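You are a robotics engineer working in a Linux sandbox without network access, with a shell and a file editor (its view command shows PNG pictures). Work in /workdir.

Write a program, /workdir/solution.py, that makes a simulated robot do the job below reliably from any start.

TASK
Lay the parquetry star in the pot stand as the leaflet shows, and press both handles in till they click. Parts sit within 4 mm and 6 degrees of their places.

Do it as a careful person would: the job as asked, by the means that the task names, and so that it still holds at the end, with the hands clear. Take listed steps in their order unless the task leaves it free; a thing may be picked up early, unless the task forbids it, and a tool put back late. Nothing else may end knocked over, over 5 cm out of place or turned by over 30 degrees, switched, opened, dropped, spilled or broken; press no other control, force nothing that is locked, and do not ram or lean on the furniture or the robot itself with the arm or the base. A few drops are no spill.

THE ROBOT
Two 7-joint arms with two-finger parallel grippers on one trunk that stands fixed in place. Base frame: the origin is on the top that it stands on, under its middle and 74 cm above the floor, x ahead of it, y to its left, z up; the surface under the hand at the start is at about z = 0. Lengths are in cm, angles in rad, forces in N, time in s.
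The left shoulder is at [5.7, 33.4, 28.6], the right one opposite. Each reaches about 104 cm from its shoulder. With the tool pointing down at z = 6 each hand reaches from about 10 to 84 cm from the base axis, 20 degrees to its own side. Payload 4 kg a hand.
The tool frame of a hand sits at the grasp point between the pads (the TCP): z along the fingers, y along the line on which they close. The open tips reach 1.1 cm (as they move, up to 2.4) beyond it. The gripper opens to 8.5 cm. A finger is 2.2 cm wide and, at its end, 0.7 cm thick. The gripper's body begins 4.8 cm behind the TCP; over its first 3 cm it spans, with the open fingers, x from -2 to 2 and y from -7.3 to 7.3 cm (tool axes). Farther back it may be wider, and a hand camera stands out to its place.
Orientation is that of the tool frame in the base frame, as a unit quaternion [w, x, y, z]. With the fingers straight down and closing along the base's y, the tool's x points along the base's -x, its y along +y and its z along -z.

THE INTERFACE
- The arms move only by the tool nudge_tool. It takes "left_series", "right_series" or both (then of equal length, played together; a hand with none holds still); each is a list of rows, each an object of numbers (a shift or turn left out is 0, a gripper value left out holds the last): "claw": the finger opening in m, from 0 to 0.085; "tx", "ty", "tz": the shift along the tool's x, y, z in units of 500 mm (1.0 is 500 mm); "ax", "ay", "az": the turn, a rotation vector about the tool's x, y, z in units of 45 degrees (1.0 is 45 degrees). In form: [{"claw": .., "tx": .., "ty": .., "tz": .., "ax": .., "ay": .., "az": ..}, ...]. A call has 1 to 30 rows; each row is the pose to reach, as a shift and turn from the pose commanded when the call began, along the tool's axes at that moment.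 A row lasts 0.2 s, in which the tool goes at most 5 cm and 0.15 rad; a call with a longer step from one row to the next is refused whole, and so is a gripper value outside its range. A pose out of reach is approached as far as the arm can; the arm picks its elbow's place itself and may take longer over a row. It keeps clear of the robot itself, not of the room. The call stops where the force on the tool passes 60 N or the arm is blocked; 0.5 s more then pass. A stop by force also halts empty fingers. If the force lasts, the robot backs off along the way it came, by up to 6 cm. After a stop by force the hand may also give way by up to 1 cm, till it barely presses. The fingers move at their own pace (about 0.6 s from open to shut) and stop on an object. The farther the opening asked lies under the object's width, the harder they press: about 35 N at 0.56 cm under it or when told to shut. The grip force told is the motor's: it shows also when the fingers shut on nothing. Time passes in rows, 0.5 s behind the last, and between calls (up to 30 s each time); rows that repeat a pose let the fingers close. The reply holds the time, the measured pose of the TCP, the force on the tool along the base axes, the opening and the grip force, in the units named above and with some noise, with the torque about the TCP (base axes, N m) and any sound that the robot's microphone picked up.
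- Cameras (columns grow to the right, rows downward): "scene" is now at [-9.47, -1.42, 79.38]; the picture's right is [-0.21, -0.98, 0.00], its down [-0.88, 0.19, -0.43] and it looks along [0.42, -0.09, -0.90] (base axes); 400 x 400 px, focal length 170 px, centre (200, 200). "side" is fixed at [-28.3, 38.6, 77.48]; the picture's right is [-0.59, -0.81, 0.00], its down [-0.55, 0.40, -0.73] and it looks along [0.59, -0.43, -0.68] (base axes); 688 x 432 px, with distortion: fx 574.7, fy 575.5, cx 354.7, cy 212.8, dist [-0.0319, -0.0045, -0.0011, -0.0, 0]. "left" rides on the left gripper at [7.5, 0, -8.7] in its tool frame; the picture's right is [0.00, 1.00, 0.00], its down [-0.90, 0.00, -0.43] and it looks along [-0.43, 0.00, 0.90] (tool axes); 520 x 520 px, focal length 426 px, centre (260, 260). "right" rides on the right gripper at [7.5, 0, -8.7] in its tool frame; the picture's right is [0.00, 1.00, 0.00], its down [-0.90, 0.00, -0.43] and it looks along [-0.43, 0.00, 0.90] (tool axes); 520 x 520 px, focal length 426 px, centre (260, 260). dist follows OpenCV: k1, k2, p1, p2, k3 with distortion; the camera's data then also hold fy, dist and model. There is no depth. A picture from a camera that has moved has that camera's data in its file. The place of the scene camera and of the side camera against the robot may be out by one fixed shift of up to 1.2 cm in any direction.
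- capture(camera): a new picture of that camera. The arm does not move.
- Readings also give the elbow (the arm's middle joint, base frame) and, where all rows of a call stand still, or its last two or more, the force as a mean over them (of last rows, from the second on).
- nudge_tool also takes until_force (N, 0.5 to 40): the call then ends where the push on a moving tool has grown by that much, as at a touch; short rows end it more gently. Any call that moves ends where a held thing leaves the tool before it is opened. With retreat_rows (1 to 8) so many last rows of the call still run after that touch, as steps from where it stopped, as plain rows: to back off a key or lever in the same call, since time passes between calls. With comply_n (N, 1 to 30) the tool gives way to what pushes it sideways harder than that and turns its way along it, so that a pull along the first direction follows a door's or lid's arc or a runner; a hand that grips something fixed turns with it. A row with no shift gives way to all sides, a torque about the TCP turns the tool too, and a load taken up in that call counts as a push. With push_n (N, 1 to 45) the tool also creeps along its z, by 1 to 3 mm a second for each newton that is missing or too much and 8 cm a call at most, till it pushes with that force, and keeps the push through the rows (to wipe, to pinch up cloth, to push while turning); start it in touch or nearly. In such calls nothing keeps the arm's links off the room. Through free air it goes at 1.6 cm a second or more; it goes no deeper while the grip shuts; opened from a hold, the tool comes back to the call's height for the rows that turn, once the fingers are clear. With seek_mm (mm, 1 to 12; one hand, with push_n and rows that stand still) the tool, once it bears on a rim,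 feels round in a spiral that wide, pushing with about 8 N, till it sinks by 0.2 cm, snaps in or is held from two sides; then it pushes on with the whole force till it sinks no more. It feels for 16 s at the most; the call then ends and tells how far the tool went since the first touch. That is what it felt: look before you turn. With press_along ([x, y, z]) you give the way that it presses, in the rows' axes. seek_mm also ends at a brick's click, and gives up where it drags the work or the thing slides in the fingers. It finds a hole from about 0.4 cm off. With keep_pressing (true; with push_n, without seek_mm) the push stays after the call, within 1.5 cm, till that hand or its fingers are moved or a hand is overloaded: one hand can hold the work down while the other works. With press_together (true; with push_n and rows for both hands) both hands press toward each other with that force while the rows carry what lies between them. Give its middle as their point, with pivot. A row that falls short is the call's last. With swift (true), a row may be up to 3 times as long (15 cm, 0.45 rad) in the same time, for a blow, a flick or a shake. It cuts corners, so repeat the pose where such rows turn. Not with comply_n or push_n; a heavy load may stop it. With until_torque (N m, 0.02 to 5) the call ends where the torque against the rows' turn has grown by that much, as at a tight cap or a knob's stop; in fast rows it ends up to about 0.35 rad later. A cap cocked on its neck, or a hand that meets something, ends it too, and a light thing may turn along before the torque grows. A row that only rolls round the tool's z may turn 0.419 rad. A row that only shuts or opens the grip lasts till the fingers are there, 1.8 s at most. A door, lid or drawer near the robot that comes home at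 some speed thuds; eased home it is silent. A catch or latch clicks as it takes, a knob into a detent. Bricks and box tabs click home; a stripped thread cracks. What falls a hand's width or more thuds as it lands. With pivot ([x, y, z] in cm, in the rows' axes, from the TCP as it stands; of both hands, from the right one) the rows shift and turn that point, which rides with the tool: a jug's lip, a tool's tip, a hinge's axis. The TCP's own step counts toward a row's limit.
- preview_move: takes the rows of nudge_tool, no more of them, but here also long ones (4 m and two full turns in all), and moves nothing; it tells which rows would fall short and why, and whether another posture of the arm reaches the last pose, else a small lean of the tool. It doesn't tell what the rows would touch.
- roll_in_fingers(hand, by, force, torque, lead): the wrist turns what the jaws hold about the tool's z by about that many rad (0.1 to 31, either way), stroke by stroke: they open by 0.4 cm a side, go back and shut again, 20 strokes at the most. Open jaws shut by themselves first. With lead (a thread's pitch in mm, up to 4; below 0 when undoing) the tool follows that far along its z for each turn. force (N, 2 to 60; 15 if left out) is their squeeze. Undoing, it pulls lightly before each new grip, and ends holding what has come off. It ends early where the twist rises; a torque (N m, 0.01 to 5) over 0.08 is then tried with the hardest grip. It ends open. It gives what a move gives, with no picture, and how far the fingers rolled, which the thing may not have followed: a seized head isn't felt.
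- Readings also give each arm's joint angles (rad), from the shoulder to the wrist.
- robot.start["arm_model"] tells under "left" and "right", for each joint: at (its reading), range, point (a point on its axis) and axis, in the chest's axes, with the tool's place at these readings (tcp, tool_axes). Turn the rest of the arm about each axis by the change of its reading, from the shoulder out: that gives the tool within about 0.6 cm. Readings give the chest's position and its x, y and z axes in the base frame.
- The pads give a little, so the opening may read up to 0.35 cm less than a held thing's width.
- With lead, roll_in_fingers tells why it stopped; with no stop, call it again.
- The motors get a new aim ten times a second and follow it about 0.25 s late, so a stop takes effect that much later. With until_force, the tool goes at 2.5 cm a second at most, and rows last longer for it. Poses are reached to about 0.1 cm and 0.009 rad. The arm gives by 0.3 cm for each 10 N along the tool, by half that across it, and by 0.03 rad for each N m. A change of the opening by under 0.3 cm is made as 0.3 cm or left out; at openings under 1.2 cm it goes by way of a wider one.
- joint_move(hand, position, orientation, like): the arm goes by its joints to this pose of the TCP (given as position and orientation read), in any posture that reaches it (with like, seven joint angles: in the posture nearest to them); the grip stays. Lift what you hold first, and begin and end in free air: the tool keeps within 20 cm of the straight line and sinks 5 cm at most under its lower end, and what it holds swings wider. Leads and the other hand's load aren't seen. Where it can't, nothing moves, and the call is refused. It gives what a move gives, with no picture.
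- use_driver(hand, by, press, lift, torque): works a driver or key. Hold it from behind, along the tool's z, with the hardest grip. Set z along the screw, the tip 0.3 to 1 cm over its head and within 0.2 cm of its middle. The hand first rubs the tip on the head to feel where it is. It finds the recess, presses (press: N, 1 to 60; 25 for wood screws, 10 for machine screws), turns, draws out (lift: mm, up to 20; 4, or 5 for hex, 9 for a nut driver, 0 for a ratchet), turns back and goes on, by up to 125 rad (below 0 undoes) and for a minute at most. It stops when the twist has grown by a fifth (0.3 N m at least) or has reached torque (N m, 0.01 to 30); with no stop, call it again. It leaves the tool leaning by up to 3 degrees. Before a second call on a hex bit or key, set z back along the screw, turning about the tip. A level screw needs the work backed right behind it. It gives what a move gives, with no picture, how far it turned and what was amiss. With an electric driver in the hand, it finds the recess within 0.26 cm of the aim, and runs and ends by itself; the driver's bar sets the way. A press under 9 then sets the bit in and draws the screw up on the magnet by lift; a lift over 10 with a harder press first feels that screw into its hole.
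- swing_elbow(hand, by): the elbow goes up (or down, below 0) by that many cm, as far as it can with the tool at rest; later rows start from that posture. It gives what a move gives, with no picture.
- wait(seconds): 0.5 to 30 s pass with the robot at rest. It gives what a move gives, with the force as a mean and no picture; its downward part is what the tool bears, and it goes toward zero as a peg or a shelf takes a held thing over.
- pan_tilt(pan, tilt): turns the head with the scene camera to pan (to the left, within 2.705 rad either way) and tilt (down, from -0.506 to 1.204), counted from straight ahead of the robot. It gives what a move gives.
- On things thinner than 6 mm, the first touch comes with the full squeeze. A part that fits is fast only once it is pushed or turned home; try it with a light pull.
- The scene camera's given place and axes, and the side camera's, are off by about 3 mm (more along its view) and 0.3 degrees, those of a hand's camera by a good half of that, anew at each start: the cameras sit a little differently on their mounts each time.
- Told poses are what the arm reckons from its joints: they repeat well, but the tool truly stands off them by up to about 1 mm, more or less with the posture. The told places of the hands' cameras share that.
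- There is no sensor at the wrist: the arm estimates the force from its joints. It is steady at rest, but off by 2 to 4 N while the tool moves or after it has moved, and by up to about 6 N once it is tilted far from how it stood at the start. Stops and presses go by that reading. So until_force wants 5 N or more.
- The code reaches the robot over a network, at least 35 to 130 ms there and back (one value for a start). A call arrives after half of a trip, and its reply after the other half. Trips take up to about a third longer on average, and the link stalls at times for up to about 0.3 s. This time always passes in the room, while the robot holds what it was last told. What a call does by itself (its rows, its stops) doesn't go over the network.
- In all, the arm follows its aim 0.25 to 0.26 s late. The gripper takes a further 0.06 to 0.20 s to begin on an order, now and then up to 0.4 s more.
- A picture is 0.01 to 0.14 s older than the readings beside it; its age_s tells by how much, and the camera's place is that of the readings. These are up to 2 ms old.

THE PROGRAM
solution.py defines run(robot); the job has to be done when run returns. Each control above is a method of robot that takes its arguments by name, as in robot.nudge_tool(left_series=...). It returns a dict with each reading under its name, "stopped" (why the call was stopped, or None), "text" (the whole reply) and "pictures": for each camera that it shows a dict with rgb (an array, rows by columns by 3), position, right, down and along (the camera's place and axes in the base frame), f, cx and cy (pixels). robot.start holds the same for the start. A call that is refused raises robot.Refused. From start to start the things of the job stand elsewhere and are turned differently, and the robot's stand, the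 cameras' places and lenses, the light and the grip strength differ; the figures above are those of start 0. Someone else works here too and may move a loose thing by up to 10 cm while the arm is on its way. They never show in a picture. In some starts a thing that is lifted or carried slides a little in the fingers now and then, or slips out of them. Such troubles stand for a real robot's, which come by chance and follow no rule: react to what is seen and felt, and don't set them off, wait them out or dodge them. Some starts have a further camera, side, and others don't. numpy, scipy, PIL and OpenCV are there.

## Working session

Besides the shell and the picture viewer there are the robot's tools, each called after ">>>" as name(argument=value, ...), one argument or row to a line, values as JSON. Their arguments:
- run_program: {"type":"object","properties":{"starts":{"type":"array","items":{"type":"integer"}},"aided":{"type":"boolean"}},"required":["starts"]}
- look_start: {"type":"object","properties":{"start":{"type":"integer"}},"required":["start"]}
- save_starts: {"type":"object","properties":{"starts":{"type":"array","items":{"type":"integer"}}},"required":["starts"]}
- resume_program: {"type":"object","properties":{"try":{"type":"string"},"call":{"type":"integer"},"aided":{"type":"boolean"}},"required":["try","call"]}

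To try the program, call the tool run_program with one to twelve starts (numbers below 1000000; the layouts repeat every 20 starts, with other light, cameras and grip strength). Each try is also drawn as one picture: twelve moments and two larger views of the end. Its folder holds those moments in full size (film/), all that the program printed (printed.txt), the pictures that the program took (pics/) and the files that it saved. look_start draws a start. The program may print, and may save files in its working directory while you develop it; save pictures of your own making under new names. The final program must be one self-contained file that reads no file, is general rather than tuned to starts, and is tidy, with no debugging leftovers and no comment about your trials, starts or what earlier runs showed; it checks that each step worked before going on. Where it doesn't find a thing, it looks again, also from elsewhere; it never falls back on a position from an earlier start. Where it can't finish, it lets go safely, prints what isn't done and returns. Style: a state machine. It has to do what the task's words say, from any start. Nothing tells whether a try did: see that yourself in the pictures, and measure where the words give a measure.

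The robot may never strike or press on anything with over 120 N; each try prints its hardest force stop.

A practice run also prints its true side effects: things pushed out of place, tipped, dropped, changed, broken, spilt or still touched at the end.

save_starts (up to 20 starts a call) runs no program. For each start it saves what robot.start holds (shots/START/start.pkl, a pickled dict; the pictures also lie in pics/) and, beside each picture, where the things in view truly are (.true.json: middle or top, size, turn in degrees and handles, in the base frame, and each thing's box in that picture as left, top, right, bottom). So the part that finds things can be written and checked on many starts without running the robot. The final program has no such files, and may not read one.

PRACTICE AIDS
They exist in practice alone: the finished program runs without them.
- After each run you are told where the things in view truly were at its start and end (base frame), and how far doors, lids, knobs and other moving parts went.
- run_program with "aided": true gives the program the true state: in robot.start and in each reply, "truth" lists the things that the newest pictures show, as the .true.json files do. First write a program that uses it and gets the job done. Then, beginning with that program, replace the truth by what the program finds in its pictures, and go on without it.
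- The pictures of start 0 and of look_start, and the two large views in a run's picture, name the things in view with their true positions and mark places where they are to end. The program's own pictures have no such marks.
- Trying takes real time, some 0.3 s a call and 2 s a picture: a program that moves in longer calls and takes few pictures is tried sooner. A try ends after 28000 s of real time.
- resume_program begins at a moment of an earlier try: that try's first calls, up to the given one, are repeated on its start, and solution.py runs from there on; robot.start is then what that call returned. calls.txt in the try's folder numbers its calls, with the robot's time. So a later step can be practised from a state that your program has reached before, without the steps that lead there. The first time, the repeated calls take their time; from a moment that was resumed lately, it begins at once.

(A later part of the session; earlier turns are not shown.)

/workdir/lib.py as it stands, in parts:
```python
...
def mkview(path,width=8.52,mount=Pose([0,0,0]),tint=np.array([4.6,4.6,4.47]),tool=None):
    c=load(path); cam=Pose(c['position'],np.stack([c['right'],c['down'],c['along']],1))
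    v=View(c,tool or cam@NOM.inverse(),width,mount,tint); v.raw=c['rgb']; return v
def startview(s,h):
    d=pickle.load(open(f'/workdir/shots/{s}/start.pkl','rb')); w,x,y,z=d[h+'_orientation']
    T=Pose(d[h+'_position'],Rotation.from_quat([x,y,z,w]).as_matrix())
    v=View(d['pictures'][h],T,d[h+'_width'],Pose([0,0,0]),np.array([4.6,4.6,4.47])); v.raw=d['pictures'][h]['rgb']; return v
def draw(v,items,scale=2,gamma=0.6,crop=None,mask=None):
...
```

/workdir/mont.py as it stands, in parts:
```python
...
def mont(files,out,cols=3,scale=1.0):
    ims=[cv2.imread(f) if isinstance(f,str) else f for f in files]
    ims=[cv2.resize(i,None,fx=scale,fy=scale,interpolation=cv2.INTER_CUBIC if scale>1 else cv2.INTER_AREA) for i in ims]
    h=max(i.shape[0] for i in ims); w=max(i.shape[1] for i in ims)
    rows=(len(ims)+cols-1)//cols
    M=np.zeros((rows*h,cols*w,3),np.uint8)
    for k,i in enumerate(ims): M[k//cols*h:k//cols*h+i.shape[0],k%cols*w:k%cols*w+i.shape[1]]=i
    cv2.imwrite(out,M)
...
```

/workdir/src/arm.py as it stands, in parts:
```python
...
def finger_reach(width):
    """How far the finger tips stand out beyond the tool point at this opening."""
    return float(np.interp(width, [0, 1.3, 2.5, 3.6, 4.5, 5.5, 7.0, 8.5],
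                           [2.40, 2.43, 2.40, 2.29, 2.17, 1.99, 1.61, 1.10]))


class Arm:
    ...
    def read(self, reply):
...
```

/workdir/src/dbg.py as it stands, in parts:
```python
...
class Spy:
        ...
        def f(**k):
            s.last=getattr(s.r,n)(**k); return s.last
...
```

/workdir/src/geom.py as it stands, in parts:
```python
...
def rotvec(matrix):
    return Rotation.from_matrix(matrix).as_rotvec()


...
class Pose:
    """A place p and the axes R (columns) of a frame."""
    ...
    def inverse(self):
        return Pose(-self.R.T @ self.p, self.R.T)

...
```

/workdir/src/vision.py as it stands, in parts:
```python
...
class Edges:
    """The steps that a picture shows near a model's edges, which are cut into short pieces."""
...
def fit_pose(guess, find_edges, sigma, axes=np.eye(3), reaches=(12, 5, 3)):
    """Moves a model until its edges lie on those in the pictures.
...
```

```bash
cd /workdir && cat src/vision.py src/dbg.py lib.py dv.py mont.py t1.py; nproc; free -g
```

```text
# ---------------------------------------------------------------- pictures and edge fitting

def box_corners(x, y, z):
    return np.array([(a, b, c) for a in x for b in y for c in z], float)


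def finger_solids(width):
    """Convex pieces, in the tool frame, that cover the fingers at this opening."""
    tip, half = finger_reach(width), width / 2
    solids = []
    for s in (-1, 1):
        pad = box_corners((-1.1, 1.1), (s * half, s * (half + 0.7)), (tip - 3.8, tip))
        back = box_corners((-0.9, 0.9), (s * half, s * (half + 1.35)), (tip - 4.0, tip - 0.6))
        joint = box_corners((-1.8, 1.8), (s * (half - 0.2), s * (half + 3.0)), (tip - 5.7, tip - 3.9))
        knuckle = box_corners((-2.0, 2.0), (s * 0.5, s * 7.0), (-7.5,))
        solids += [pad, back, joint, np.vstack([joint[::2], knuckle])]
    return solids


class View:
    """A hand camera's picture, with the camera's corrected place and the fingers masked out."""

    def __init__(self, picture, tool, width, mount, tint):
        axes = np.stack([picture["right"], picture["down"], picture["along"]], axis=1)
        self.camera = tool @ mount @ tool.inverse() @ Pose(picture["position"], axes)
        self.tool, self.width, self.tint = tool, width, tint
        self.f = float(picture["f"])
        self.centre = np.array([picture["cx"], picture["cy"]], float) - 0.5
        self.rgb = cv2.GaussianBlur(np.asarray(picture["rgb"], np.float32), (0, 0), 0.6)
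        self.whole = np.ones(self.rgb.shape[:2], np.uint8)
        self.free = self.without([tool(solid) for solid in finger_solids(width)], self.whole)

    def project(self, points):
        local = (np.asarray(points, float) - self.camera.p) @ self.camera.R
        return self.centre + self.f * local[..., :2] / np.maximum(local[..., 2:], 0.5)

    def without(self, solids, mask=None, margin=3):
        """The mask of usable pixels, less those that the convex solids cover."""
        mask = (self.free if mask is None else mask).copy()
        for solid in solids:
            hull = cv2.convexHull(np.clip(self.project(solid), -3000, 3000).round().astype(np.int32))
            cv2.fillConvexPoly(mask, hull, 0)
            cv2.polylines(mask, [hull], True, 0, 2 * margin)
        return mask

    def sample(self, image, uv, mode=cv2.INTER_LINEAR):
        grid = np.asarray(uv, np.float32).reshape(-1, uv.shape[-2], 2)
        values = cv2.remap(image, grid[..., 0], grid[..., 1], mode)
        return values.reshape(uv.shape[:-1] + image.shape[2:])

    def sees(self, uv, mask=None):
        return self.sample(self.free if mask is None else mask, uv, cv2.INTER_NEAREST) > 0

    def tones(self, rgb):
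        """Brightness, red over green and green over blue, as logarithms against the grey board."""
        log = np.log(rgb + 4) - self.tint
        return np.stack([log[..., 1], log[..., 0] - log[..., 1], log[..., 1] - log[..., 2]], axis=-1)


class Edges:
    """The steps that a picture shows near a model's edges, which are cut into short pieces."""

    POINTS, PEAKS = 10, 5

    def __init__(self, view, pose, segments, reach, mask=None, image=None, piece=22.0):
        """With an `image`, only steps count at which it falls from a segment's left to its right."""
        self.view = view
        ends = pose(segments)
        pixels = view.project(ends)
        counts = np.clip(np.round(np.linalg.norm(pixels[:, 1] - pixels[:, 0], axis=1) / piece), 1, 20).astype(int)
        self.source = np.repeat(np.arange(len(ends)), counts)
        rank = np.concatenate([np.arange(n) for n in counts])
        t = (rank[:, None] + (np.arange(self.POINTS) + 0.5) / self.POINTS) / counts[self.source, None]
        a, b = ends[self.source, :1], ends[self.source, 1:]
        points = a + t[..., None] * (b - a)
        uv = view.project(points)
        along = unit(uv[:, -1] - uv[:, 0])
        normal = np.stack([-along[:, 1], along[:, 0]], axis=1)
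        offsets = np.arange(-np.ceil(reach) - 2, np.ceil(reach) + 3)
        grid = uv[:, :, None] + offsets[:, None] * normal[:, None, None]
        seen = view.sees(grid, mask)
        values = view.sample(view.rgb if image is None else image[..., None], grid)
        both = seen[:, :, 2:] & seen[:, :, :-2]
        number = both.sum(axis=1)
        share = both[..., None] / np.maximum(number, 1)[:, None, :, None]
        slope = ((values[:, :, 2:] - values[:, :, :-2]) / 2 * share).sum(axis=1)
        if image is None:
            size = np.linalg.norm(slope, axis=-1) / np.sqrt(3)
            contrast = size / ((values[:, :, 1:-1] * share).sum(axis=1).mean(axis=-1) + 20)
        else:
            size = contrast = np.maximum(0, -slope[..., 0])
        good = number >= 0.6 * self.POINTS
        left, mid, right = size[:, :-2], size[:, 1:-1], size[:, 2:]
        peak = (mid > left) & (mid >= right) & good[:, :-2] & good[:, 1:-1] & good[:, 2:]
        place = offsets[2:-2] + 0.5 * (left - right) / np.minimum(left - 2 * mid + right, -1e-9)
        weight = peak * contrast[:, 1:-1] ** 2 / (contrast[:, 1:-1] ** 2 + 0.025 ** 2)
        weight *= 0.7 + 0.3 * size[:, 1:-1] / ((size * good).max(axis=1, keepdims=True) + 1e-9)
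        best = np.argsort(-weight, axis=1)[:, :self.PEAKS]
        keep = good[:, good.shape[1] // 2]
        self.place = np.take_along_axis(np.where(peak, place, 0), best, axis=1)[keep]
        self.weight = np.take_along_axis(weight, best, axis=1)[keep]
        self.point, self.normal, self.source = points.mean(axis=1)[keep], normal[keep], self.source[keep]
        self.shown = float(keep.mean())

    def gains(self, origin, axes):
        """Pixels that each piece moves across itself for a shift along, and a turn about, the axes."""
        motions = [np.broadcast_to(a, self.point.shape) for a in axes.T]
        motions += [np.cross(a, self.point - origin) for a in axes.T]
        here = self.view.project(self.point)
        return np.stack([np.sum((self.view.project(self.point + 1e-3 * m) - here) * self.normal, axis=1) / 1e-3
                         for m in motions], axis=1)


class Fit:
    """A fitted pose, the share of its visible edges that were found, and its spread in six ways."""

    def __init__(self, pose, match=0.0, shown=0.0, spread=np.full(6, np.inf)):
        self.pose, self.match, self.shown, self.spread = pose, match, shown, spread


def fit_pose(guess, find_edges, sigma, axes=np.eye(3), reaches=(12, 5, 3)):
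    """Moves a model until its edges lie on those in the pictures.

    find_edges(pose, reach) gives a list of Edges; sigma tells how far the guess may be out, as
    shifts along and turns about the axes (0 holds it); reaches are the search widths in pixels.
    """
    sigma = np.asarray(sigma, float)
    random = np.random.default_rng(0)
    state, pose = np.zeros(6), guess
    for reach in reaches:
        found = find_edges(pose, reach)
        if sum(len(e.point) for e in found) < 4:
            return Fit(guess)
        gain = np.vstack([e.gains(pose.p, axes) for e in found]) * sigma
        place, weight = np.vstack([e.place for e in found]), np.vstack([e.weight for e in found])
        tries = random.normal(size=(48, 6)) * np.minimum(1, 0.45 * reach / (np.abs(gain).max(axis=0) + 1e-9))
        tries[0] = 0
        for blur in np.geomspace(max(0.8, reach / 5), max(0.8, reach / 12), 8):
            miss = place - (tries @ gain.T)[..., None]
            likely = weight * np.exp(-0.5 * (miss / blur) ** 2)
            share = likely / (likely.sum(axis=2, keepdims=True) + 0.12) / blur ** 2
            curvature = np.einsum("sn,ni,nj->sij", share.sum(axis=2), gain, gain) + np.eye(6)
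            pull = (share * miss).sum(axis=2) @ gain - (state + tries)
            tries += np.linalg.solve(curvature, pull[..., None])[..., 0]
        miss = place - (tries @ gain.T)[..., None]
        likely = (weight * np.exp(-0.5 * (miss / blur) ** 2)).max(axis=2)
        best = np.argmax(np.log(likely + 0.12).sum(axis=1) - 0.5 * np.sum((state + tries) ** 2, axis=1))
        state += tries[best]
        step = tries[best] * sigma
        pose = Pose(pose.p + axes @ step[:3], turn(axes @ step[3:]) @ pose.R)
    match = (weight * (np.abs(miss[best]) < 1.6)).max(axis=1).mean()
    spread = np.sqrt(np.diag(np.linalg.inv(curvature[best]))) * sigma
    return Fit(pose, float(match), float(np.mean([e.shown for e in found])), spread)


def ring(points, z=None):
    """The sides of a closed outline as segments."""
    points = np.asarray(points, float)
    if z is not None:
        points = np.column_stack([points, np.full(len(points), z)])
    return np.stack([points, np.roll(points, -1, axis=0)], axis=1)


def trimmed(segments, cut):
    way = unit(segments[:, 1] - segments[:, 0])
    return np.stack([segments[:, 0] + cut * way, segments[:, 1] - cut * way], axis=1)
def tr(d,name):
    T=d.get('truth',[]); T=T.get('things',[]) if isinstance(T,dict) else T
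    return [(t['centre'],t['yaw'],t['tilt']) for t in T if name in t['name']]
def extra(d): return {k:v for k,v in d.items() if not k.startswith(('left','right','chest','head','text','truth','pictures','time'))}
class Spy:
    def __init__(s,r): s.r=r; s.start=r.start; s.Refused=r.Refused
    def __getattr__(s,n):
        def f(**k):
            s.last=getattr(s.r,n)(**k); return s.last
        return f
import json,glob,pickle,os
for _f in ('geom','arm','vision','parts'):
    if os.path.exists(f'/workdir/src/{_f}.py'): exec(open(f'/workdir/src/{_f}.py').read())
from dv import load,truth
from mont import mont
NOM=Pose([7.53,0,-8.77],np.array([[0,1,0],[-.9026,0,-.4305],[-.4305,0,.9026]]).T)
def mkview(path,width=8.52,mount=Pose([0,0,0]),tint=np.array([4.6,4.6,4.47]),tool=None):
    c=load(path); cam=Pose(c['position'],np.stack([c['right'],c['down'],c['along']],1))
    v=View(c,tool or cam@NOM.inverse(),width,mount,tint); v.raw=c['rgb']; return v
def startview(s,h):
    d=pickle.load(open(f'/workdir/shots/{s}/start.pkl','rb')); w,x,y,z=d[h+'_orientation']
    T=Pose(d[h+'_position'],Rotation.from_quat([x,y,z,w]).as_matrix())
    v=View(d['pictures'][h],T,d[h+'_width'],Pose([0,0,0]),np.array([4.6,4.6,4.47])); v.raw=d['pictures'][h]['rgb']; return v
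def draw(v,items,scale=2,gamma=0.6,crop=None,mask=None):
    im=(255*(v.raw/255.)**gamma).astype(np.uint8)[...,::-1].copy()
    if mask is not None: im[mask==0,0]=150
    im=cv2.resize(im,None,fx=scale,fy=scale,interpolation=cv2.INTER_CUBIC)
    for segs,col in items:
        for a,b in ((v.project(segs)+.5)*scale-.5):
            cv2.line(im,tuple((np.clip(a,-9e3,9e3)*16).astype(int).tolist()),tuple((np.clip(b,-9e3,9e3)*16).astype(int).tolist()),col,1,cv2.LINE_AA,4)
    if crop is not None:
        P,r=crop; u=(v.project(P)*scale).astype(int); im=np.pad(im,((r*4,r*4),(r*4,r*4),(0,0))); u=np.clip(u+r*4,r,im.shape[0]-r)
        im=im[u[1]-r:u[1]+r,u[0]-r:u[0]+r]
    return im
import json,cv2,numpy as np
def load(path):
    if path.endswith('.png'): path=path[:-4]
    c=json.load(open(path+'.json'))
    for k in ('position','right','down','along'): c[k]=np.array(c[k],float)
    c['rgb']=cv2.imread(path+'.png')[...,::-1].copy()
    return c
def proj(c,P):
    d=np.asarray(P,float)-c['position']; z=d@c['along']
    return np.stack([c['cx']+c['f']*(d@c['right'])/z, c['cy']+c['f']*(d@c['down'])/z],-1)
def back(c,uv,z):
    uv=np.asarray(uv,float); r=c['along']+((uv[...,:1]-c['cx'])*c['right']+(uv[...,1:]-c['cy'])*c['down'])/c['f']
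    return c['position']+r*((z-c['position'][2])/r[...,2:])
def ortho(c,cx,cy,z,half,res,yaw=0,gamma=1,grid=True):
    n=int(2*half/res); g=(np.arange(n)-n/2+.5)*res
    A,B=np.meshgrid(-g,-g,indexing='ij')
    X=cx+A*np.cos(yaw)-B*np.sin(yaw); Y=cy+A*np.sin(yaw)+B*np.cos(yaw)
    uv=proj(c,np.stack([X,Y,np.full_like(X,z)],-1)).astype(np.float32)-0.5
    im=cv2.remap(c['rgb'],uv[...,0],uv[...,1],cv2.INTER_CUBIC)
    im=(255*(im/255.)**gamma).astype(np.uint8)
    if grid:
        for k in range(-int(half),int(half)+1):
            for j in range(-int(half),int(half)+1):
                cv2.circle(im,(int(n/2-k/res),int(n/2-j/res)),2 if k==j==0 else 1,(0,255,255),-1)
    return im[...,::-1].copy()
import glob
def truth(s):
    T={}
    for f in glob.glob(f'/workdir/shots/{s%20}/pics/*.true.json'):
        for t in json.load(open(f))['things']: T[(t['name'],tuple(t['centre']))]=t
    return list(T.values())
import sys,cv2,numpy as np
def mont(files,out,cols=3,scale=1.0):
    ims=[cv2.imread(f) if isinstance(f,str) else f for f in files]
    ims=[cv2.resize(i,None,fx=scale,fy=scale,interpolation=cv2.INTER_CUBIC if scale>1 else cv2.INTER_AREA) for i in ims]
    h=max(i.shape[0] for i in ims); w=max(i.shape[1] for i in ims)
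    rows=(len(ims)+cols-1)//cols
    M=np.zeros((rows*h,cols*w,3),np.uint8)
    for k,i in enumerate(ims): M[k//cols*h:k//cols*h+i.shape[0],k%cols*w:k%cols*w+i.shape[1]]=i
    cv2.imwrite(out,M)
if __name__=='__main__':
    mont(sys.argv[4:],sys.argv[1],int(sys.argv[2]),float(sys.argv[3]))
from lib import *
def fe(width,P):
    tip=finger_reach(width)+P['dz']; h=width/2+P['dy']; X=P['X']; L=P['L']; T=P['T']; out=[]
    for s in (-1,1):
        out+=[[(X,s*(h+T),tip-L+.2),(X,s*(h+T),tip-.4)],[(-X,s*h,tip-L+.2),(-X,s*h,tip-.5)],[(X-.4,s*h,tip),(-X+.4,s*h,tip)],
              [(X,s*(h+P['r']),tip-L+.2),(X,s*(h+P['r']),tip-.4)],[(X,s*(h+.15),tip-L),(X,s*(h+T-.05),tip-L)],[(X-P['c'],s*(h+.12),tip),(X-P['c'],s*(h+T-.05),tip)]]
    return np.array(out)
P=dict(dz=0,dy=0,X=1.1,L=3.75,T=0.7,r=0.1,c=0.12)
ims=[]
for s in (0,3,9):
    v=startview(s,'left' if s else 'right'); ims.append(draw(v,[(v.tool(fe(8.52,P)),(0,255,0))],3)[930:1560,0:420])
ims.append(draw(v,[],1,mask=v.free))
mont(ims,'v/a.png',4)
2
               total        used        free      shared  buff/cache   available
Mem:               3           0           3           0           0           3
Swap:              0           0           0
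```

View /workdir/start0/pics/000_side.png

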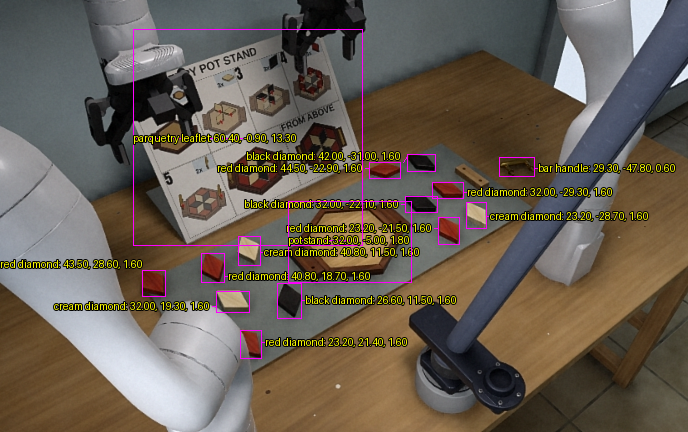

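```bash
cd /workdir && ls runs runs/003_start0/pics | head -120; head -40 all.txt; cat shots/0/pics/000_right.true.json | head -60
```

```text
runs:
002_start16
003_start0
004_start17
005_start16
006_start16
007_start101
007_start104
007_start106
007_start109
007_start112
007_start114
007_start117
007_start119
008_start16
009_start16

runs/003_start0/pics:
000_left.json
000_left.png
000_right.json
000_right.png
000_scene.json
000_scene.png
000_side.json
000_side.png
002_right.json
002_right.png
004_right.json
004_right.png
007_right.json
007_right.png
009_right.json
009_right.png
013_right.json
013_right.png
015_right.json
015_right.png
022_right.json
022_right.png
029_right.json
029_right.png
036_right.json
036_right.png
043_right.json
043_right.png
050_right.json
050_right.png
057_right.json
057_right.png
064_right.json
064_right.png
071_right.json
071_right.png
===  0 ['scene', 'right', 'left', 'side'] [40.07, 22.53, 30.19] [45.05, -9.41, 31.05] [-0.215, 1.121] [-0.0, 0.0, 28.59] [0.001, 0.0, 1.0, 0.0] [0.001, 0.0, 1.0, 0.0]
   bar handle [29.3, -47.8, 0.6] [1.3, 7.0, 4.6] -20.0 91 [-0.1, 1.3] 
   bar handle [32.1, 31.8, 1.2] [1.3, 7.0, 4.6] 111.0 88 [-0.3, 2.7] 
   black diamond [26.6, 11.5, 1.6] [6.7, 4.1, 1.3] -18.0 0 [0.9, 2.2] 
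   black diamond [32.0, -22.1, 1.6] [6.7, 4.1, 1.3] 24.0 0 [0.9, 2.2] 
   black diamond [42.0, -31.0, 1.6] [6.7, 4.1, 1.3] -164.0 0 [0.9, 2.2] 
   cream diamond [23.2, -28.7, 1.6] [6.7, 4.1, 1.3] -14.0 0 [0.9, 2.2] 
   cream diamond [32.0, 19.3, 1.6] [6.7, 4.1, 1.3] 24.0 0 [0.9, 2.2] 
   cream diamond [40.8, 11.5, 1.6] [6.7, 4.1, 1.3] -8.0 0 [0.9, 2.2] 
   parquetry leaflet [60.4, -0.9, 13.3] [42.0, 19.3, 26.5] -88.0 0 [0.0, 26.5] 
   pot stand [32.0, -5.0, 1.8] [22.3, 19.6, 1.7] -90.0 0 [0.9, 2.6] 
   red diamond [23.2, -21.5, 1.6] [6.7, 4.1, 1.3] -14.0 0 [0.9, 2.2] 
   red diamond [23.2, 21.4, 1.6] [6.7, 4.1, 1.3] -170.0 0 [0.9, 2.2] 
   red diamond [32.0, -29.3, 1.6] [6.7, 4.1, 1.3] 24.0 0 [0.9, 2.2] 
   red diamond [40.8, 18.7, 1.6] [6.7, 4.1, 1.3] -8.0 0 [0.9, 2.2] 
   red diamond [43.5, 28.6, 1.6] [6.7, 4.1, 1.3] -171.0 0 [0.9, 2.2] 
   red diamond [44.5, -22.9, 1.6] [6.7, 4.1, 1.3] -121.0 0 [0.9, 2.2] 
===  1 ['scene', 'right', 'left', 'side'] [54.42, 40.87, 25.84] [45.37, -7.4, 30.03] [-0.08, 1.098] [0.0, -0.0, 28.6] [0.001, -0.001, 1.0, 0.0] [0.0, 0.0, 1.0, 0.0]
   bar handle [29.0, -42.1, 1.2] [1.3, 7.0, 4.6] -138.0 110 [-0.2, 2.6] 
   bar handle [43.9, 24.7, 1.5] [1.3, 7.0, 4.6] -70.0 91 [0.8, 2.2] 
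   black diamond [23.2, 11.5, 1.6] [6.7, 4.1, 1.3] -14.0 0 [0.9, 2.2] 
   black diamond [32.0, -22.1, 1.6] [6.7, 4.1, 1.3] 24.0 0 [0.9, 2.2] 
   black diamond [42.4, -31.5, 1.6] [6.7, 4.1, 1.3] 94.0 0 [0.9, 2.2] 
   cream diamond [23.2, -28.7, 1.6] [6.7, 4.1, 1.3] -14.0 0 [0.9, 2.2] 
   cream diamond [43.6, 35.2, 0.7] [6.7, 4.1, 1.3] -73.0 0 [0.0, 1.3] 
   cream diamond [46.4, 8.6, 1.3] [6.7, 4.1, 1.3] -88.0 20 [-0.1, 2.6] 
   parquetry leaflet [59.8, -7.5, 13.3] [42.0, 19.3, 26.5] -91.0 0 [0.0, 26.5] 
   pot stand [32.0, -5.0, 1.8] [22.3, 19.6, 1.7] -90.0 0 [0.9, 2.6] 
   red diamond [18.6, -7.6, 1.6] [6.7, 4.1, 1.3] -94.0 0 [0.9, 2.2] 
   red diamond [23.2, 18.7, 1.6] [6.7, 4.1, 1.3] -14.0 0 [0.9, 2.2] 
   red diamond [32.0, -29.3, 1.6] [6.7, 4.1, 1.3] 24.0 0 [0.9, 2.2] 
   red diamond [32.0, 12.1, 1.6] [6.7, 4.1, 1.3] 24.0 0 [0.9, 2.2] 
   red diamond [40.8, 18.7, 1.6] [6.7, 4.1, 1.3] -8.0 0 [0.9, 2.2] 
   red diamond [41.7, -21.6, 1.6] [6.7, 4.1, 1.3] 126.0 0 [0.9, 2.2] 
===  2 ['scene', 'right', 'left', 'side'] [49.19, 23.16, 24.94] [36.68, -8.44, 35.73] [-0.103, 1.201] [0.01, 0.01, 28.59] [0.0, -0.001, 1.0, 0.0] [0.001, 0.0, 1.0, 0.0]
   bar handle [26.8, -41.2, 1.3] [1.3, 7.0, 4.6] -65.0 113 [-0.2, 2.7] 
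   bar handle [34.5, 25.5, 1.5] [1.3, 7.0, 4.6] 82.0 91 [0.8, 2.2] 
   black diamond [16.0, 12.1, 1.6] [6.7, 4.1, 1.3] 109.0 0 [0.9, 2.2] 
   black diamond [27.0, -22.1, 1.6] [6.7, 4.1, 1.3] 24.0 0 [0.9, 2.2] 
   black diamond [35.8, -28.7, 1.6] [6.7, 4.1, 1.3] -8.0 0 [0.9, 2.2] 
{"time_s": 0.0, "things": [{"name": "cream diamond", "centre": [32.0, 19.3, 1.6], "size": [6.7, 4.1, 1.3], "yaw": 24.0, "tilt": 0, "foot_top_z": [0.9, 2.2]}, {"name": "black diamond", "centre": [26.6, 11.5, 1.6], "size": [6.7, 4.1, 1.3], "yaw": -18.0, "tilt": 0, "foot_top_z": [0.9, 2.2]}, {"name": "cream diamond", "centre": [23.2, -28.7, 1.6], "size": [6.7, 4.1, 1.3], "yaw": -14.0, "tilt": 0, "foot_top_z": [0.9, 2.2]}, {"name": "black diamond", "centre": [32.0, -22.1, 1.6], "size": [6.7, 4.1, 1.3], "yaw": 24.0, "tilt": 0, "foot_top_z": [0.9, 2.2], "box": [80, 0, 119, 25]}, {"name": "cream diamond", "centre": [40.8, 11.5, 1.6], "size": [6.7, 4.1, 1.3], "yaw": -8.0, "tilt": 0, "foot_top_z": [0.9, 2.2], "box": [483, 58, 520, 143]}, {"name": "black diamond", "centre": [42.0, -31.0, 1.6], "size": [6.7, 4.1, 1.3], "yaw": -164.0, "tilt": 0, "foot_top_z": [0.9, 2.2], "box": [0, 82, 32, 156]}, {"name": "red diamond", "centre": [43.5, 28.6, 1.6], "size": [6.7, 4.1, 1.3], "yaw": -171.0, "tilt": 0, "foot_top_z": [0.9, 2.2]}, {"name": "red diamond", "centre": [23.2, 21.4, 1.6], "size": [6.7, 4.1, 1.3], "yaw": -170.0, "tilt": 0, "foot_top_z": [0.9, 2.2]}, {"name": "red diamond", "centre": [40.8, 18.7, 1.6], "size": [6.7, 4.1, 1.3], "yaw": -8.0, "tilt": 0, "foot_top_z": [0.9, 2.2]}, {"name": "red diamond", "centre": [23.2, -21.5, 1.6], "size": [6.7, 4.1, 1.3], "yaw": -14.0, "tilt": 0, "foot_top_z": [0.9, 2.2]}, {"name": "red diamond", "centre": [44.5, -22.9, 1.6], "size": [6.7, 4.1, 1.3], "yaw": -121.0, "tilt":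 0, "foot_top_z": [0.9, 2.2], "box": [68, 124, 144, 169]}, {"name": "red diamond", "centre": [32.0, -29.3, 1.6], "size": [6.7, 4.1, 1.3], "yaw": 24.0, "tilt": 0, "foot_top_z": [0.9, 2.2], "box": [0, 0, 29, 25]}, {"name": "bar handle", "centre": [32.1, 31.8, 1.2], "size": [1.3, 7.0, 4.6], "yaw": 111.0, "tilt": 88, "foot_top_z": [-0.3, 2.7]}, {"name": "bar handle", "centre": [29.3, -47.8, 0.6], "size": [1.3, 7.0, 4.6], "yaw": -20.0, "tilt": 91, "foot_top_z": [-0.1, 1.3]}, {"name": "parquetry leaflet", "centre": [60.4, -0.9, 13.3], "size": [42.0, 19.3, 26.5], "yaw": -88.0, "tilt": 0, "foot_top_z": [0.0, 26.5], "box": [66, 204, 520, 520]}, {"name": "pot stand", "centre": [32.0, -5.0, 1.8], "size": [22.3, 19.6, 1.7], "yaw": -90.0, "tilt": 0, "foot_top_z": [0.9, 2.6], "box": [170, 0, 469, 115]}]}
```

```bash
cd /workdir && python mont.py v/a.png 3 1 runs/003_start0/pics/{002,004,007,009,013,015}_right.png; ls runs/005_start16/pics/*.png runs/006_start16/pics/*.png runs/009_start16/pics/*.png | xargs -n1 basename | tr '\n' ' '
```

```text
000_left.png 000_right.png 000_scene.png 000_side.png 028_right.png 031_right.png 033_right.png 036_right.png 038_right.png 040_right.png 042_right.png 046_right.png 051_right.png 053_right.png 060_right.png 062_right.png 063_side.png 064_side.png 068_right.png 071_right.png 073_right.png 075_right.png 077_right.png 080_right.png 082_right.png 084_right.png 086_right.png 089_right.png 091_right.png 094_right.png 099_right.png 101_right.png 104_right.png 106_right.png 108_right.png 110_right.png 113_right.png 115_right.png 117_right.png 119_right.png 122_right.png 094_right.png 106_right.png 108_right.png 110_right.png 113_right.png 115_right.png 117_right.png 119_right.png 121_right.png 124_right.png 126_right.png 128_right.png 130_right.png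 133_right.png 139_right.png 
```

View /workdir/v/a.png

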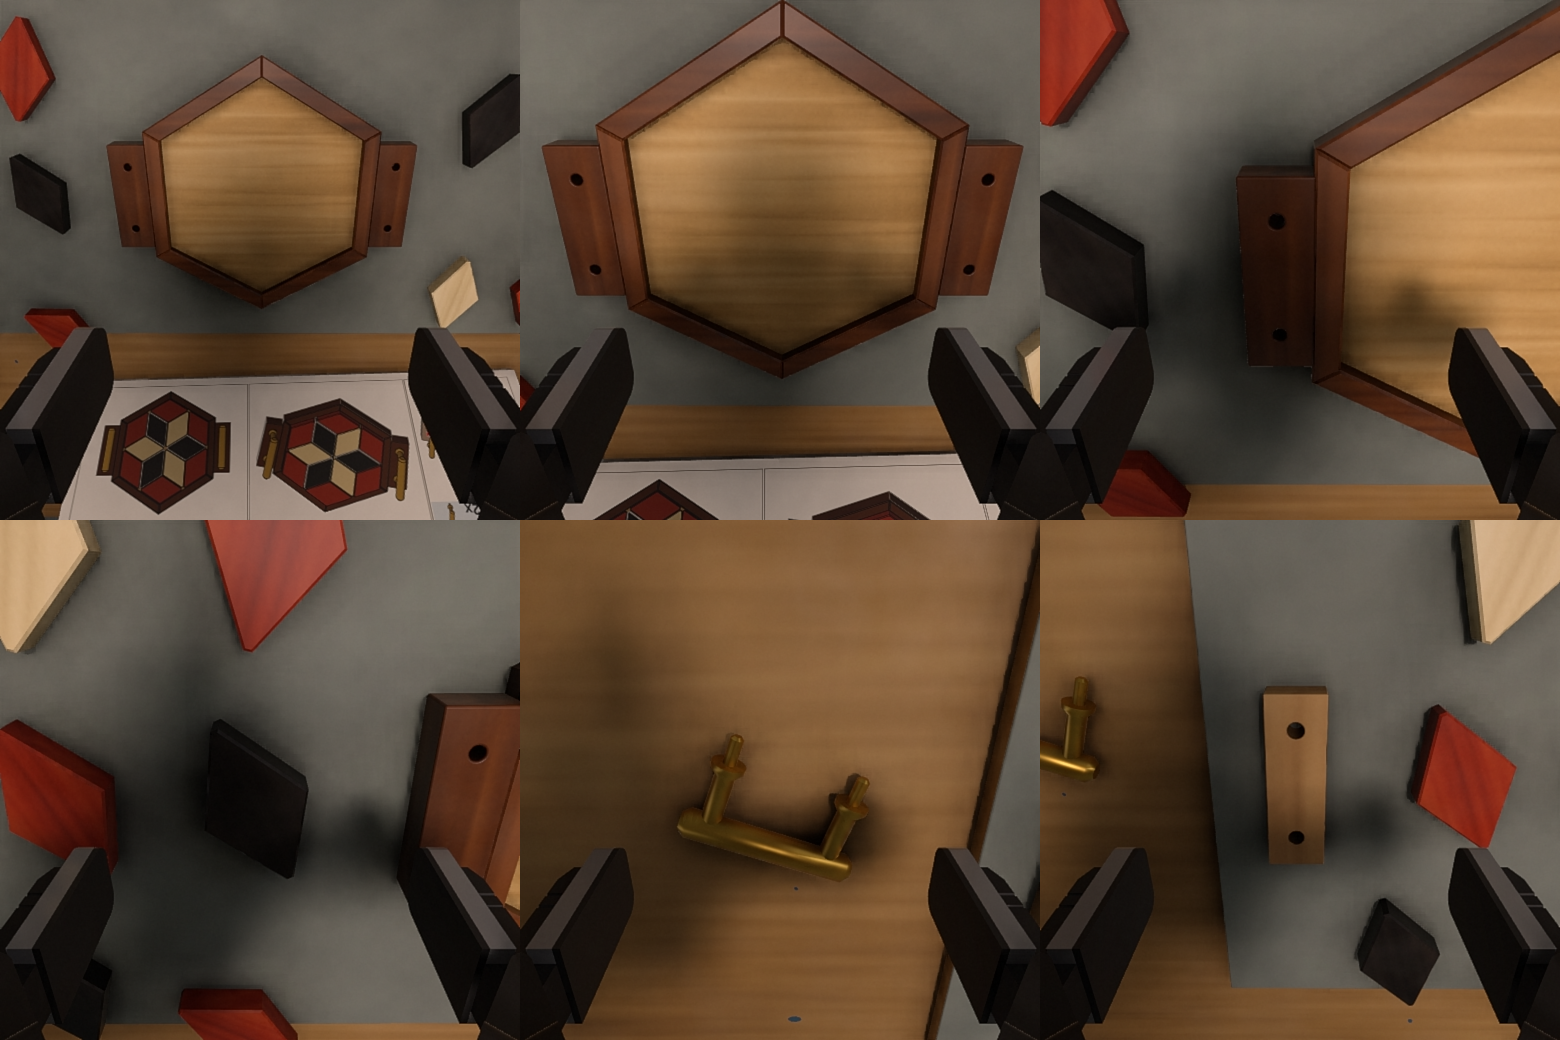

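```bash
cd /workdir && ls runs/007_start101/pics/*.png; python mont.py v/a.png 4 0.75 $(for s in 101 106 114; do ls runs/007_start$s/pics/*.png | grep -v 000_; done)
```

```text
runs/007_start101/pics/000_left.png
runs/007_start101/pics/000_right.png
runs/007_start101/pics/000_scene.png
runs/007_start101/pics/000_side.png
runs/007_start101/pics/011_left.png
runs/007_start101/pics/015_left.png
runs/007_start101/pics/020_right.png
runs/007_start101/pics/023_right.png
runs/007_start101/pics/026_scene.png
```

View /workdir/v/a.png

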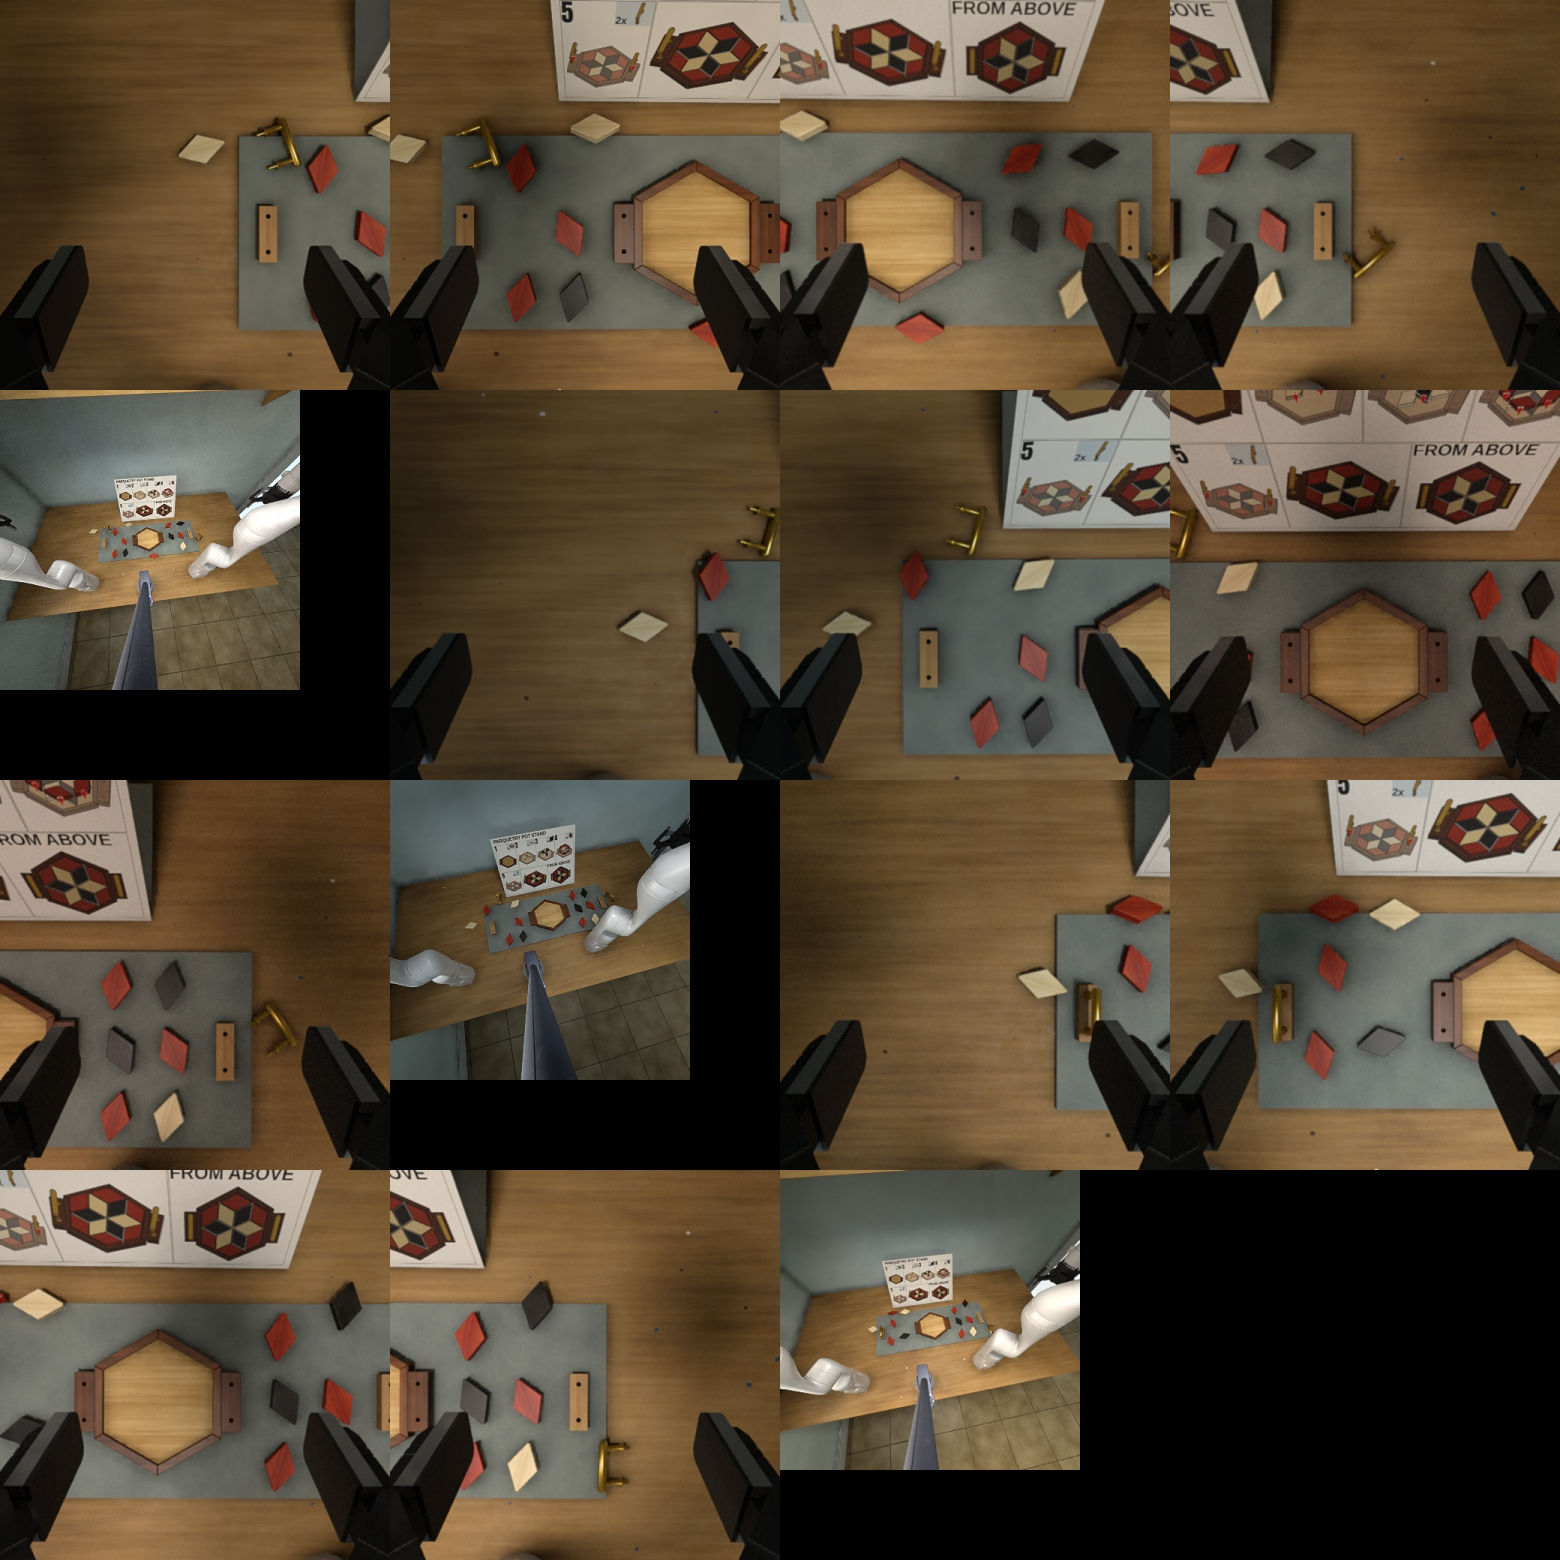

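```bash
cd /workdir && cat > t2.py <<'EOF'
from lib import *
from scipy.optimize import least_squares
def fe(width,P):
    tip=finger_reach(width)+P['dz']; h=width/2; X=P['X']; L=P['L']; out=[]
    for s in (-1,1):
        out+=[[(X,s*(h+P['T']),tip-L+.25),(X,s*(h+P['T']),tip-.45)],
              [(-P['X2'],s*(h+P['dy']),tip-L+.2),(-P['X2'],s*(h+P['dy']),tip-.6)],
              [(X-.5,s*(h+P['dy']),tip),(-X+.6,s*(h+P['dy']),tip)],
              [(X,s*(h+P['r']),tip-L+.25),(X,s*(h+P['r']),tip-.45)],
              [(X,s*(h+.2),tip-L),(X,s*(h+.62),tip-L)]]
    return np.array(out)
P=dict(dz=0,dy=0,X=1.1,X2=1.1,L=3.75,T=0.7,r=0.12)
def fitf(v,P):
    F=Pose(v.camera.p,v.tool.R); loc=(F.inverse()@v.tool)(fe(v.width,P))
    return fit_pose(F,lambda p,r:[Edges(v,p,loc,r,v.whole)],[.17]*3+[.003]*3,v.tool.R,(18,6,3)),F,loc
ims=[];res=[];rr=[]
for s in range(20):
  for h in ('left','right'):
    v=startview(s,h); f,F,loc=fitf(v,P); d=F.inverse()@f.pose
    e=Edges(v,f.pose,loc,3,v.whole)
    r=[np.median(e.place[e.source==k,0]) for k in range(10)]; rr.append(r)
    res.append(np.r_[d.p,rotvec(d.R)*100,f.match])
    if s in(0,3,9,11) and h=='left': ims.append(draw(v,[(f.pose(loc),(0,255,0))],3)[930:1560,0:420])
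np.set_printoptions(precision=2,suppress=True,linewidth=150)
res=np.array(res);print(res[:12]);print(res.mean(0),res.std(0),res[:,-1].min());print(np.mean(rr,0),np.std(rr,0),f.spread)
mont(ims,'v/a.png',4)
EOF
time python t2.py
```

```text
[[ 0.06 -0.05 -0.    0.13 -0.06 -0.01  0.96]
 [-0.02  0.04 -0.09  0.11 -0.06 -0.14  0.93]
 [ 0.13  0.12 -0.2   0.01 -0.05 -0.08  0.81]
 [ 0.01 -0.16 -0.1   0.1  -0.02  0.05  0.63]
 [ 0.21  0.11 -0.24  0.03 -0.   -0.07  0.93]
 [ 0.38  0.02 -0.23 -0.14  0.09  0.13  0.75]
 [ 0.06 -0.    0.17  0.21  0.02 -0.14  0.89]
 [ 0.12 -0.07  0.05  0.02  0.03  0.04  0.72]
 [-0.15  0.01  0.09 -0.05 -0.06  0.08  0.73]
 [-0.2  -0.12  0.49  0.03 -0.01 -0.01  0.95]
 [-0.22  0.    0.07 -0.09 -0.07  0.11  0.97]
 [-0.05  0.02 -0.05  0.1  -0.05 -0.1   0.93]]
[ 0.01 -0.    0.02  0.03 -0.02 -0.02  0.87] [0.16 0.08 0.17 0.1  0.05 0.1  0.11] 0.5007641013146259
[ 1.57 -0.12  0.17 -0.85  0.16 -1.55  0.16 -0.05  0.87   nan] [0.4  0.27 0.5  0.3  0.61 0.35 0.22 0.72 0.27  nan] [0.02 0.03 0.02 0.   0.   0.  ]
numpy/_core/fromnumeric.py:3860: RuntimeWarning: Mean of empty slice.
  return _methods._mean(a, axis=axis, dtype=dtype,
numpy/_core/_methods.py:144: RuntimeWarning: invalid value encountered in scalar divide
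  ret = ret.dtype.type(ret / rcount)

real	0m1.703s
user	0m1.577s
sys	0m0.166s
```

View /workdir/v/a.png

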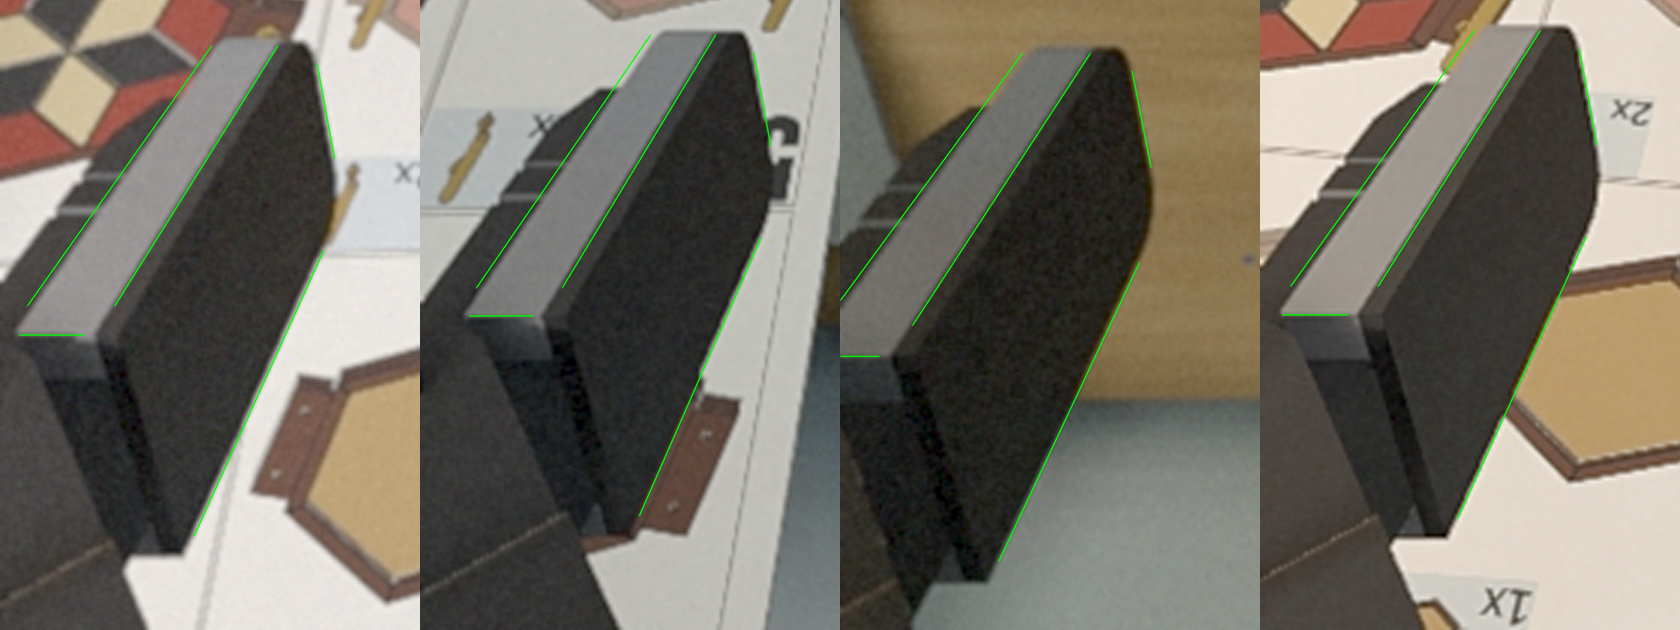

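```bash
cd /workdir && cat > t3.py <<'EOF'
exec(open('t2.py').read().split('ims=[]')[0])
import warnings; warnings.simplefilter('ignore')
np.set_printoptions(precision=3,suppress=True,linewidth=150)
V=[startview(s,h) for s in range(20) for h in ('left','right')]
P.update(T=0.66,r=0.14)
for it in range(4):
    rr=[];res=[]
    for v in V:
        f,F,loc=fitf(v,P); d=F.inverse()@f.pose
        e=Edges(v,f.pose,loc,3,v.whole)
        rr.append([np.median(e.place[e.source==k,0]) for k in range(10)]); res.append(np.r_[d.p,rotvec(d.R)*100,f.match])
    r=np.nanmedian(rr,0); res=np.array(res)
    print(P,r,res.mean(0),res.std(0),res[:,-1].min())
    P['T']-=(r[0]-r[5])/2/35; P['r']-=(r[3]-r[8])/2/35
EOF
time python t3.py
cat > t4.py <<'EOF'
from lib import *
v=mkview('runs/003_start0/pics/004_right')
im=cv2.resize((255*(v.raw/255.)**0.55).astype(np.uint8)[...,::-1],None,fx=3,fy=3,interpolation=cv2.INTER_CUBIC)[:1200]
cv2.imwrite('v/a.png',im)
EOF
python t4.py
```

```text
{'dz': 0, 'dy': 0, 'X': 1.1, 'X2': 1.1, 'L': 3.75, 'T': 0.66, 'r': 0.14} [ 0.141 -0.116  0.099 -0.079  0.013 -0.147  0.128 -0.011  0.092 -0.072] [ 0.013 -0.001  0.009  0.025 -0.021 -0.019  0.972] [0.165 0.079 0.168 0.107 0.053 0.099 0.064] 0.6036475173297381
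{'dz': 0, 'dy': 0, 'X': 1.1, 'X2': 1.1, 'L': 3.75, 'T': np.float64(0.655896428211331), 'r': np.float64(0.14244345050775523)} [ 0.039 -0.099  0.083  0.016  0.004 -0.041  0.114 -0.003 -0.004 -0.075] [ 0.014 -0.001  0.008  0.025 -0.019 -0.019  0.972] [0.165 0.079 0.168 0.107 0.052 0.098 0.064] 0.6027971627674346
{'dz': 0, 'dy': 0, 'X': 1.1, 'X2': 1.1, 'L': 3.75, 'T': np.float64(0.6547423382136461), 'r': np.float64(0.1421565571241162)} [ 0.023 -0.084  0.079  0.02   0.005 -0.026  0.099  0.006 -0.008 -0.064] [ 0.014 -0.001  0.008  0.025 -0.018 -0.019  0.972] [0.165 0.079 0.168 0.107 0.052 0.098 0.064] 0.6030135231863706
{'dz': 0, 'dy': 0, 'X': 1.1, 'X2': 1.1, 'L': 3.75, 'T': np.float64(0.65403158948254), 'r': np.float64(0.1417564522866785)} [ 0.012 -0.078  0.075  0.02   0.004 -0.02   0.09   0.01  -0.011 -0.046] [ 0.015 -0.001  0.007  0.025 -0.017 -0.019  0.972] [0.165 0.079 0.168 0.107 0.052 0.099 0.064] 0.6030427445662904
real	0m3.490s
user	0m3.374s
sys	0m0.296s
```

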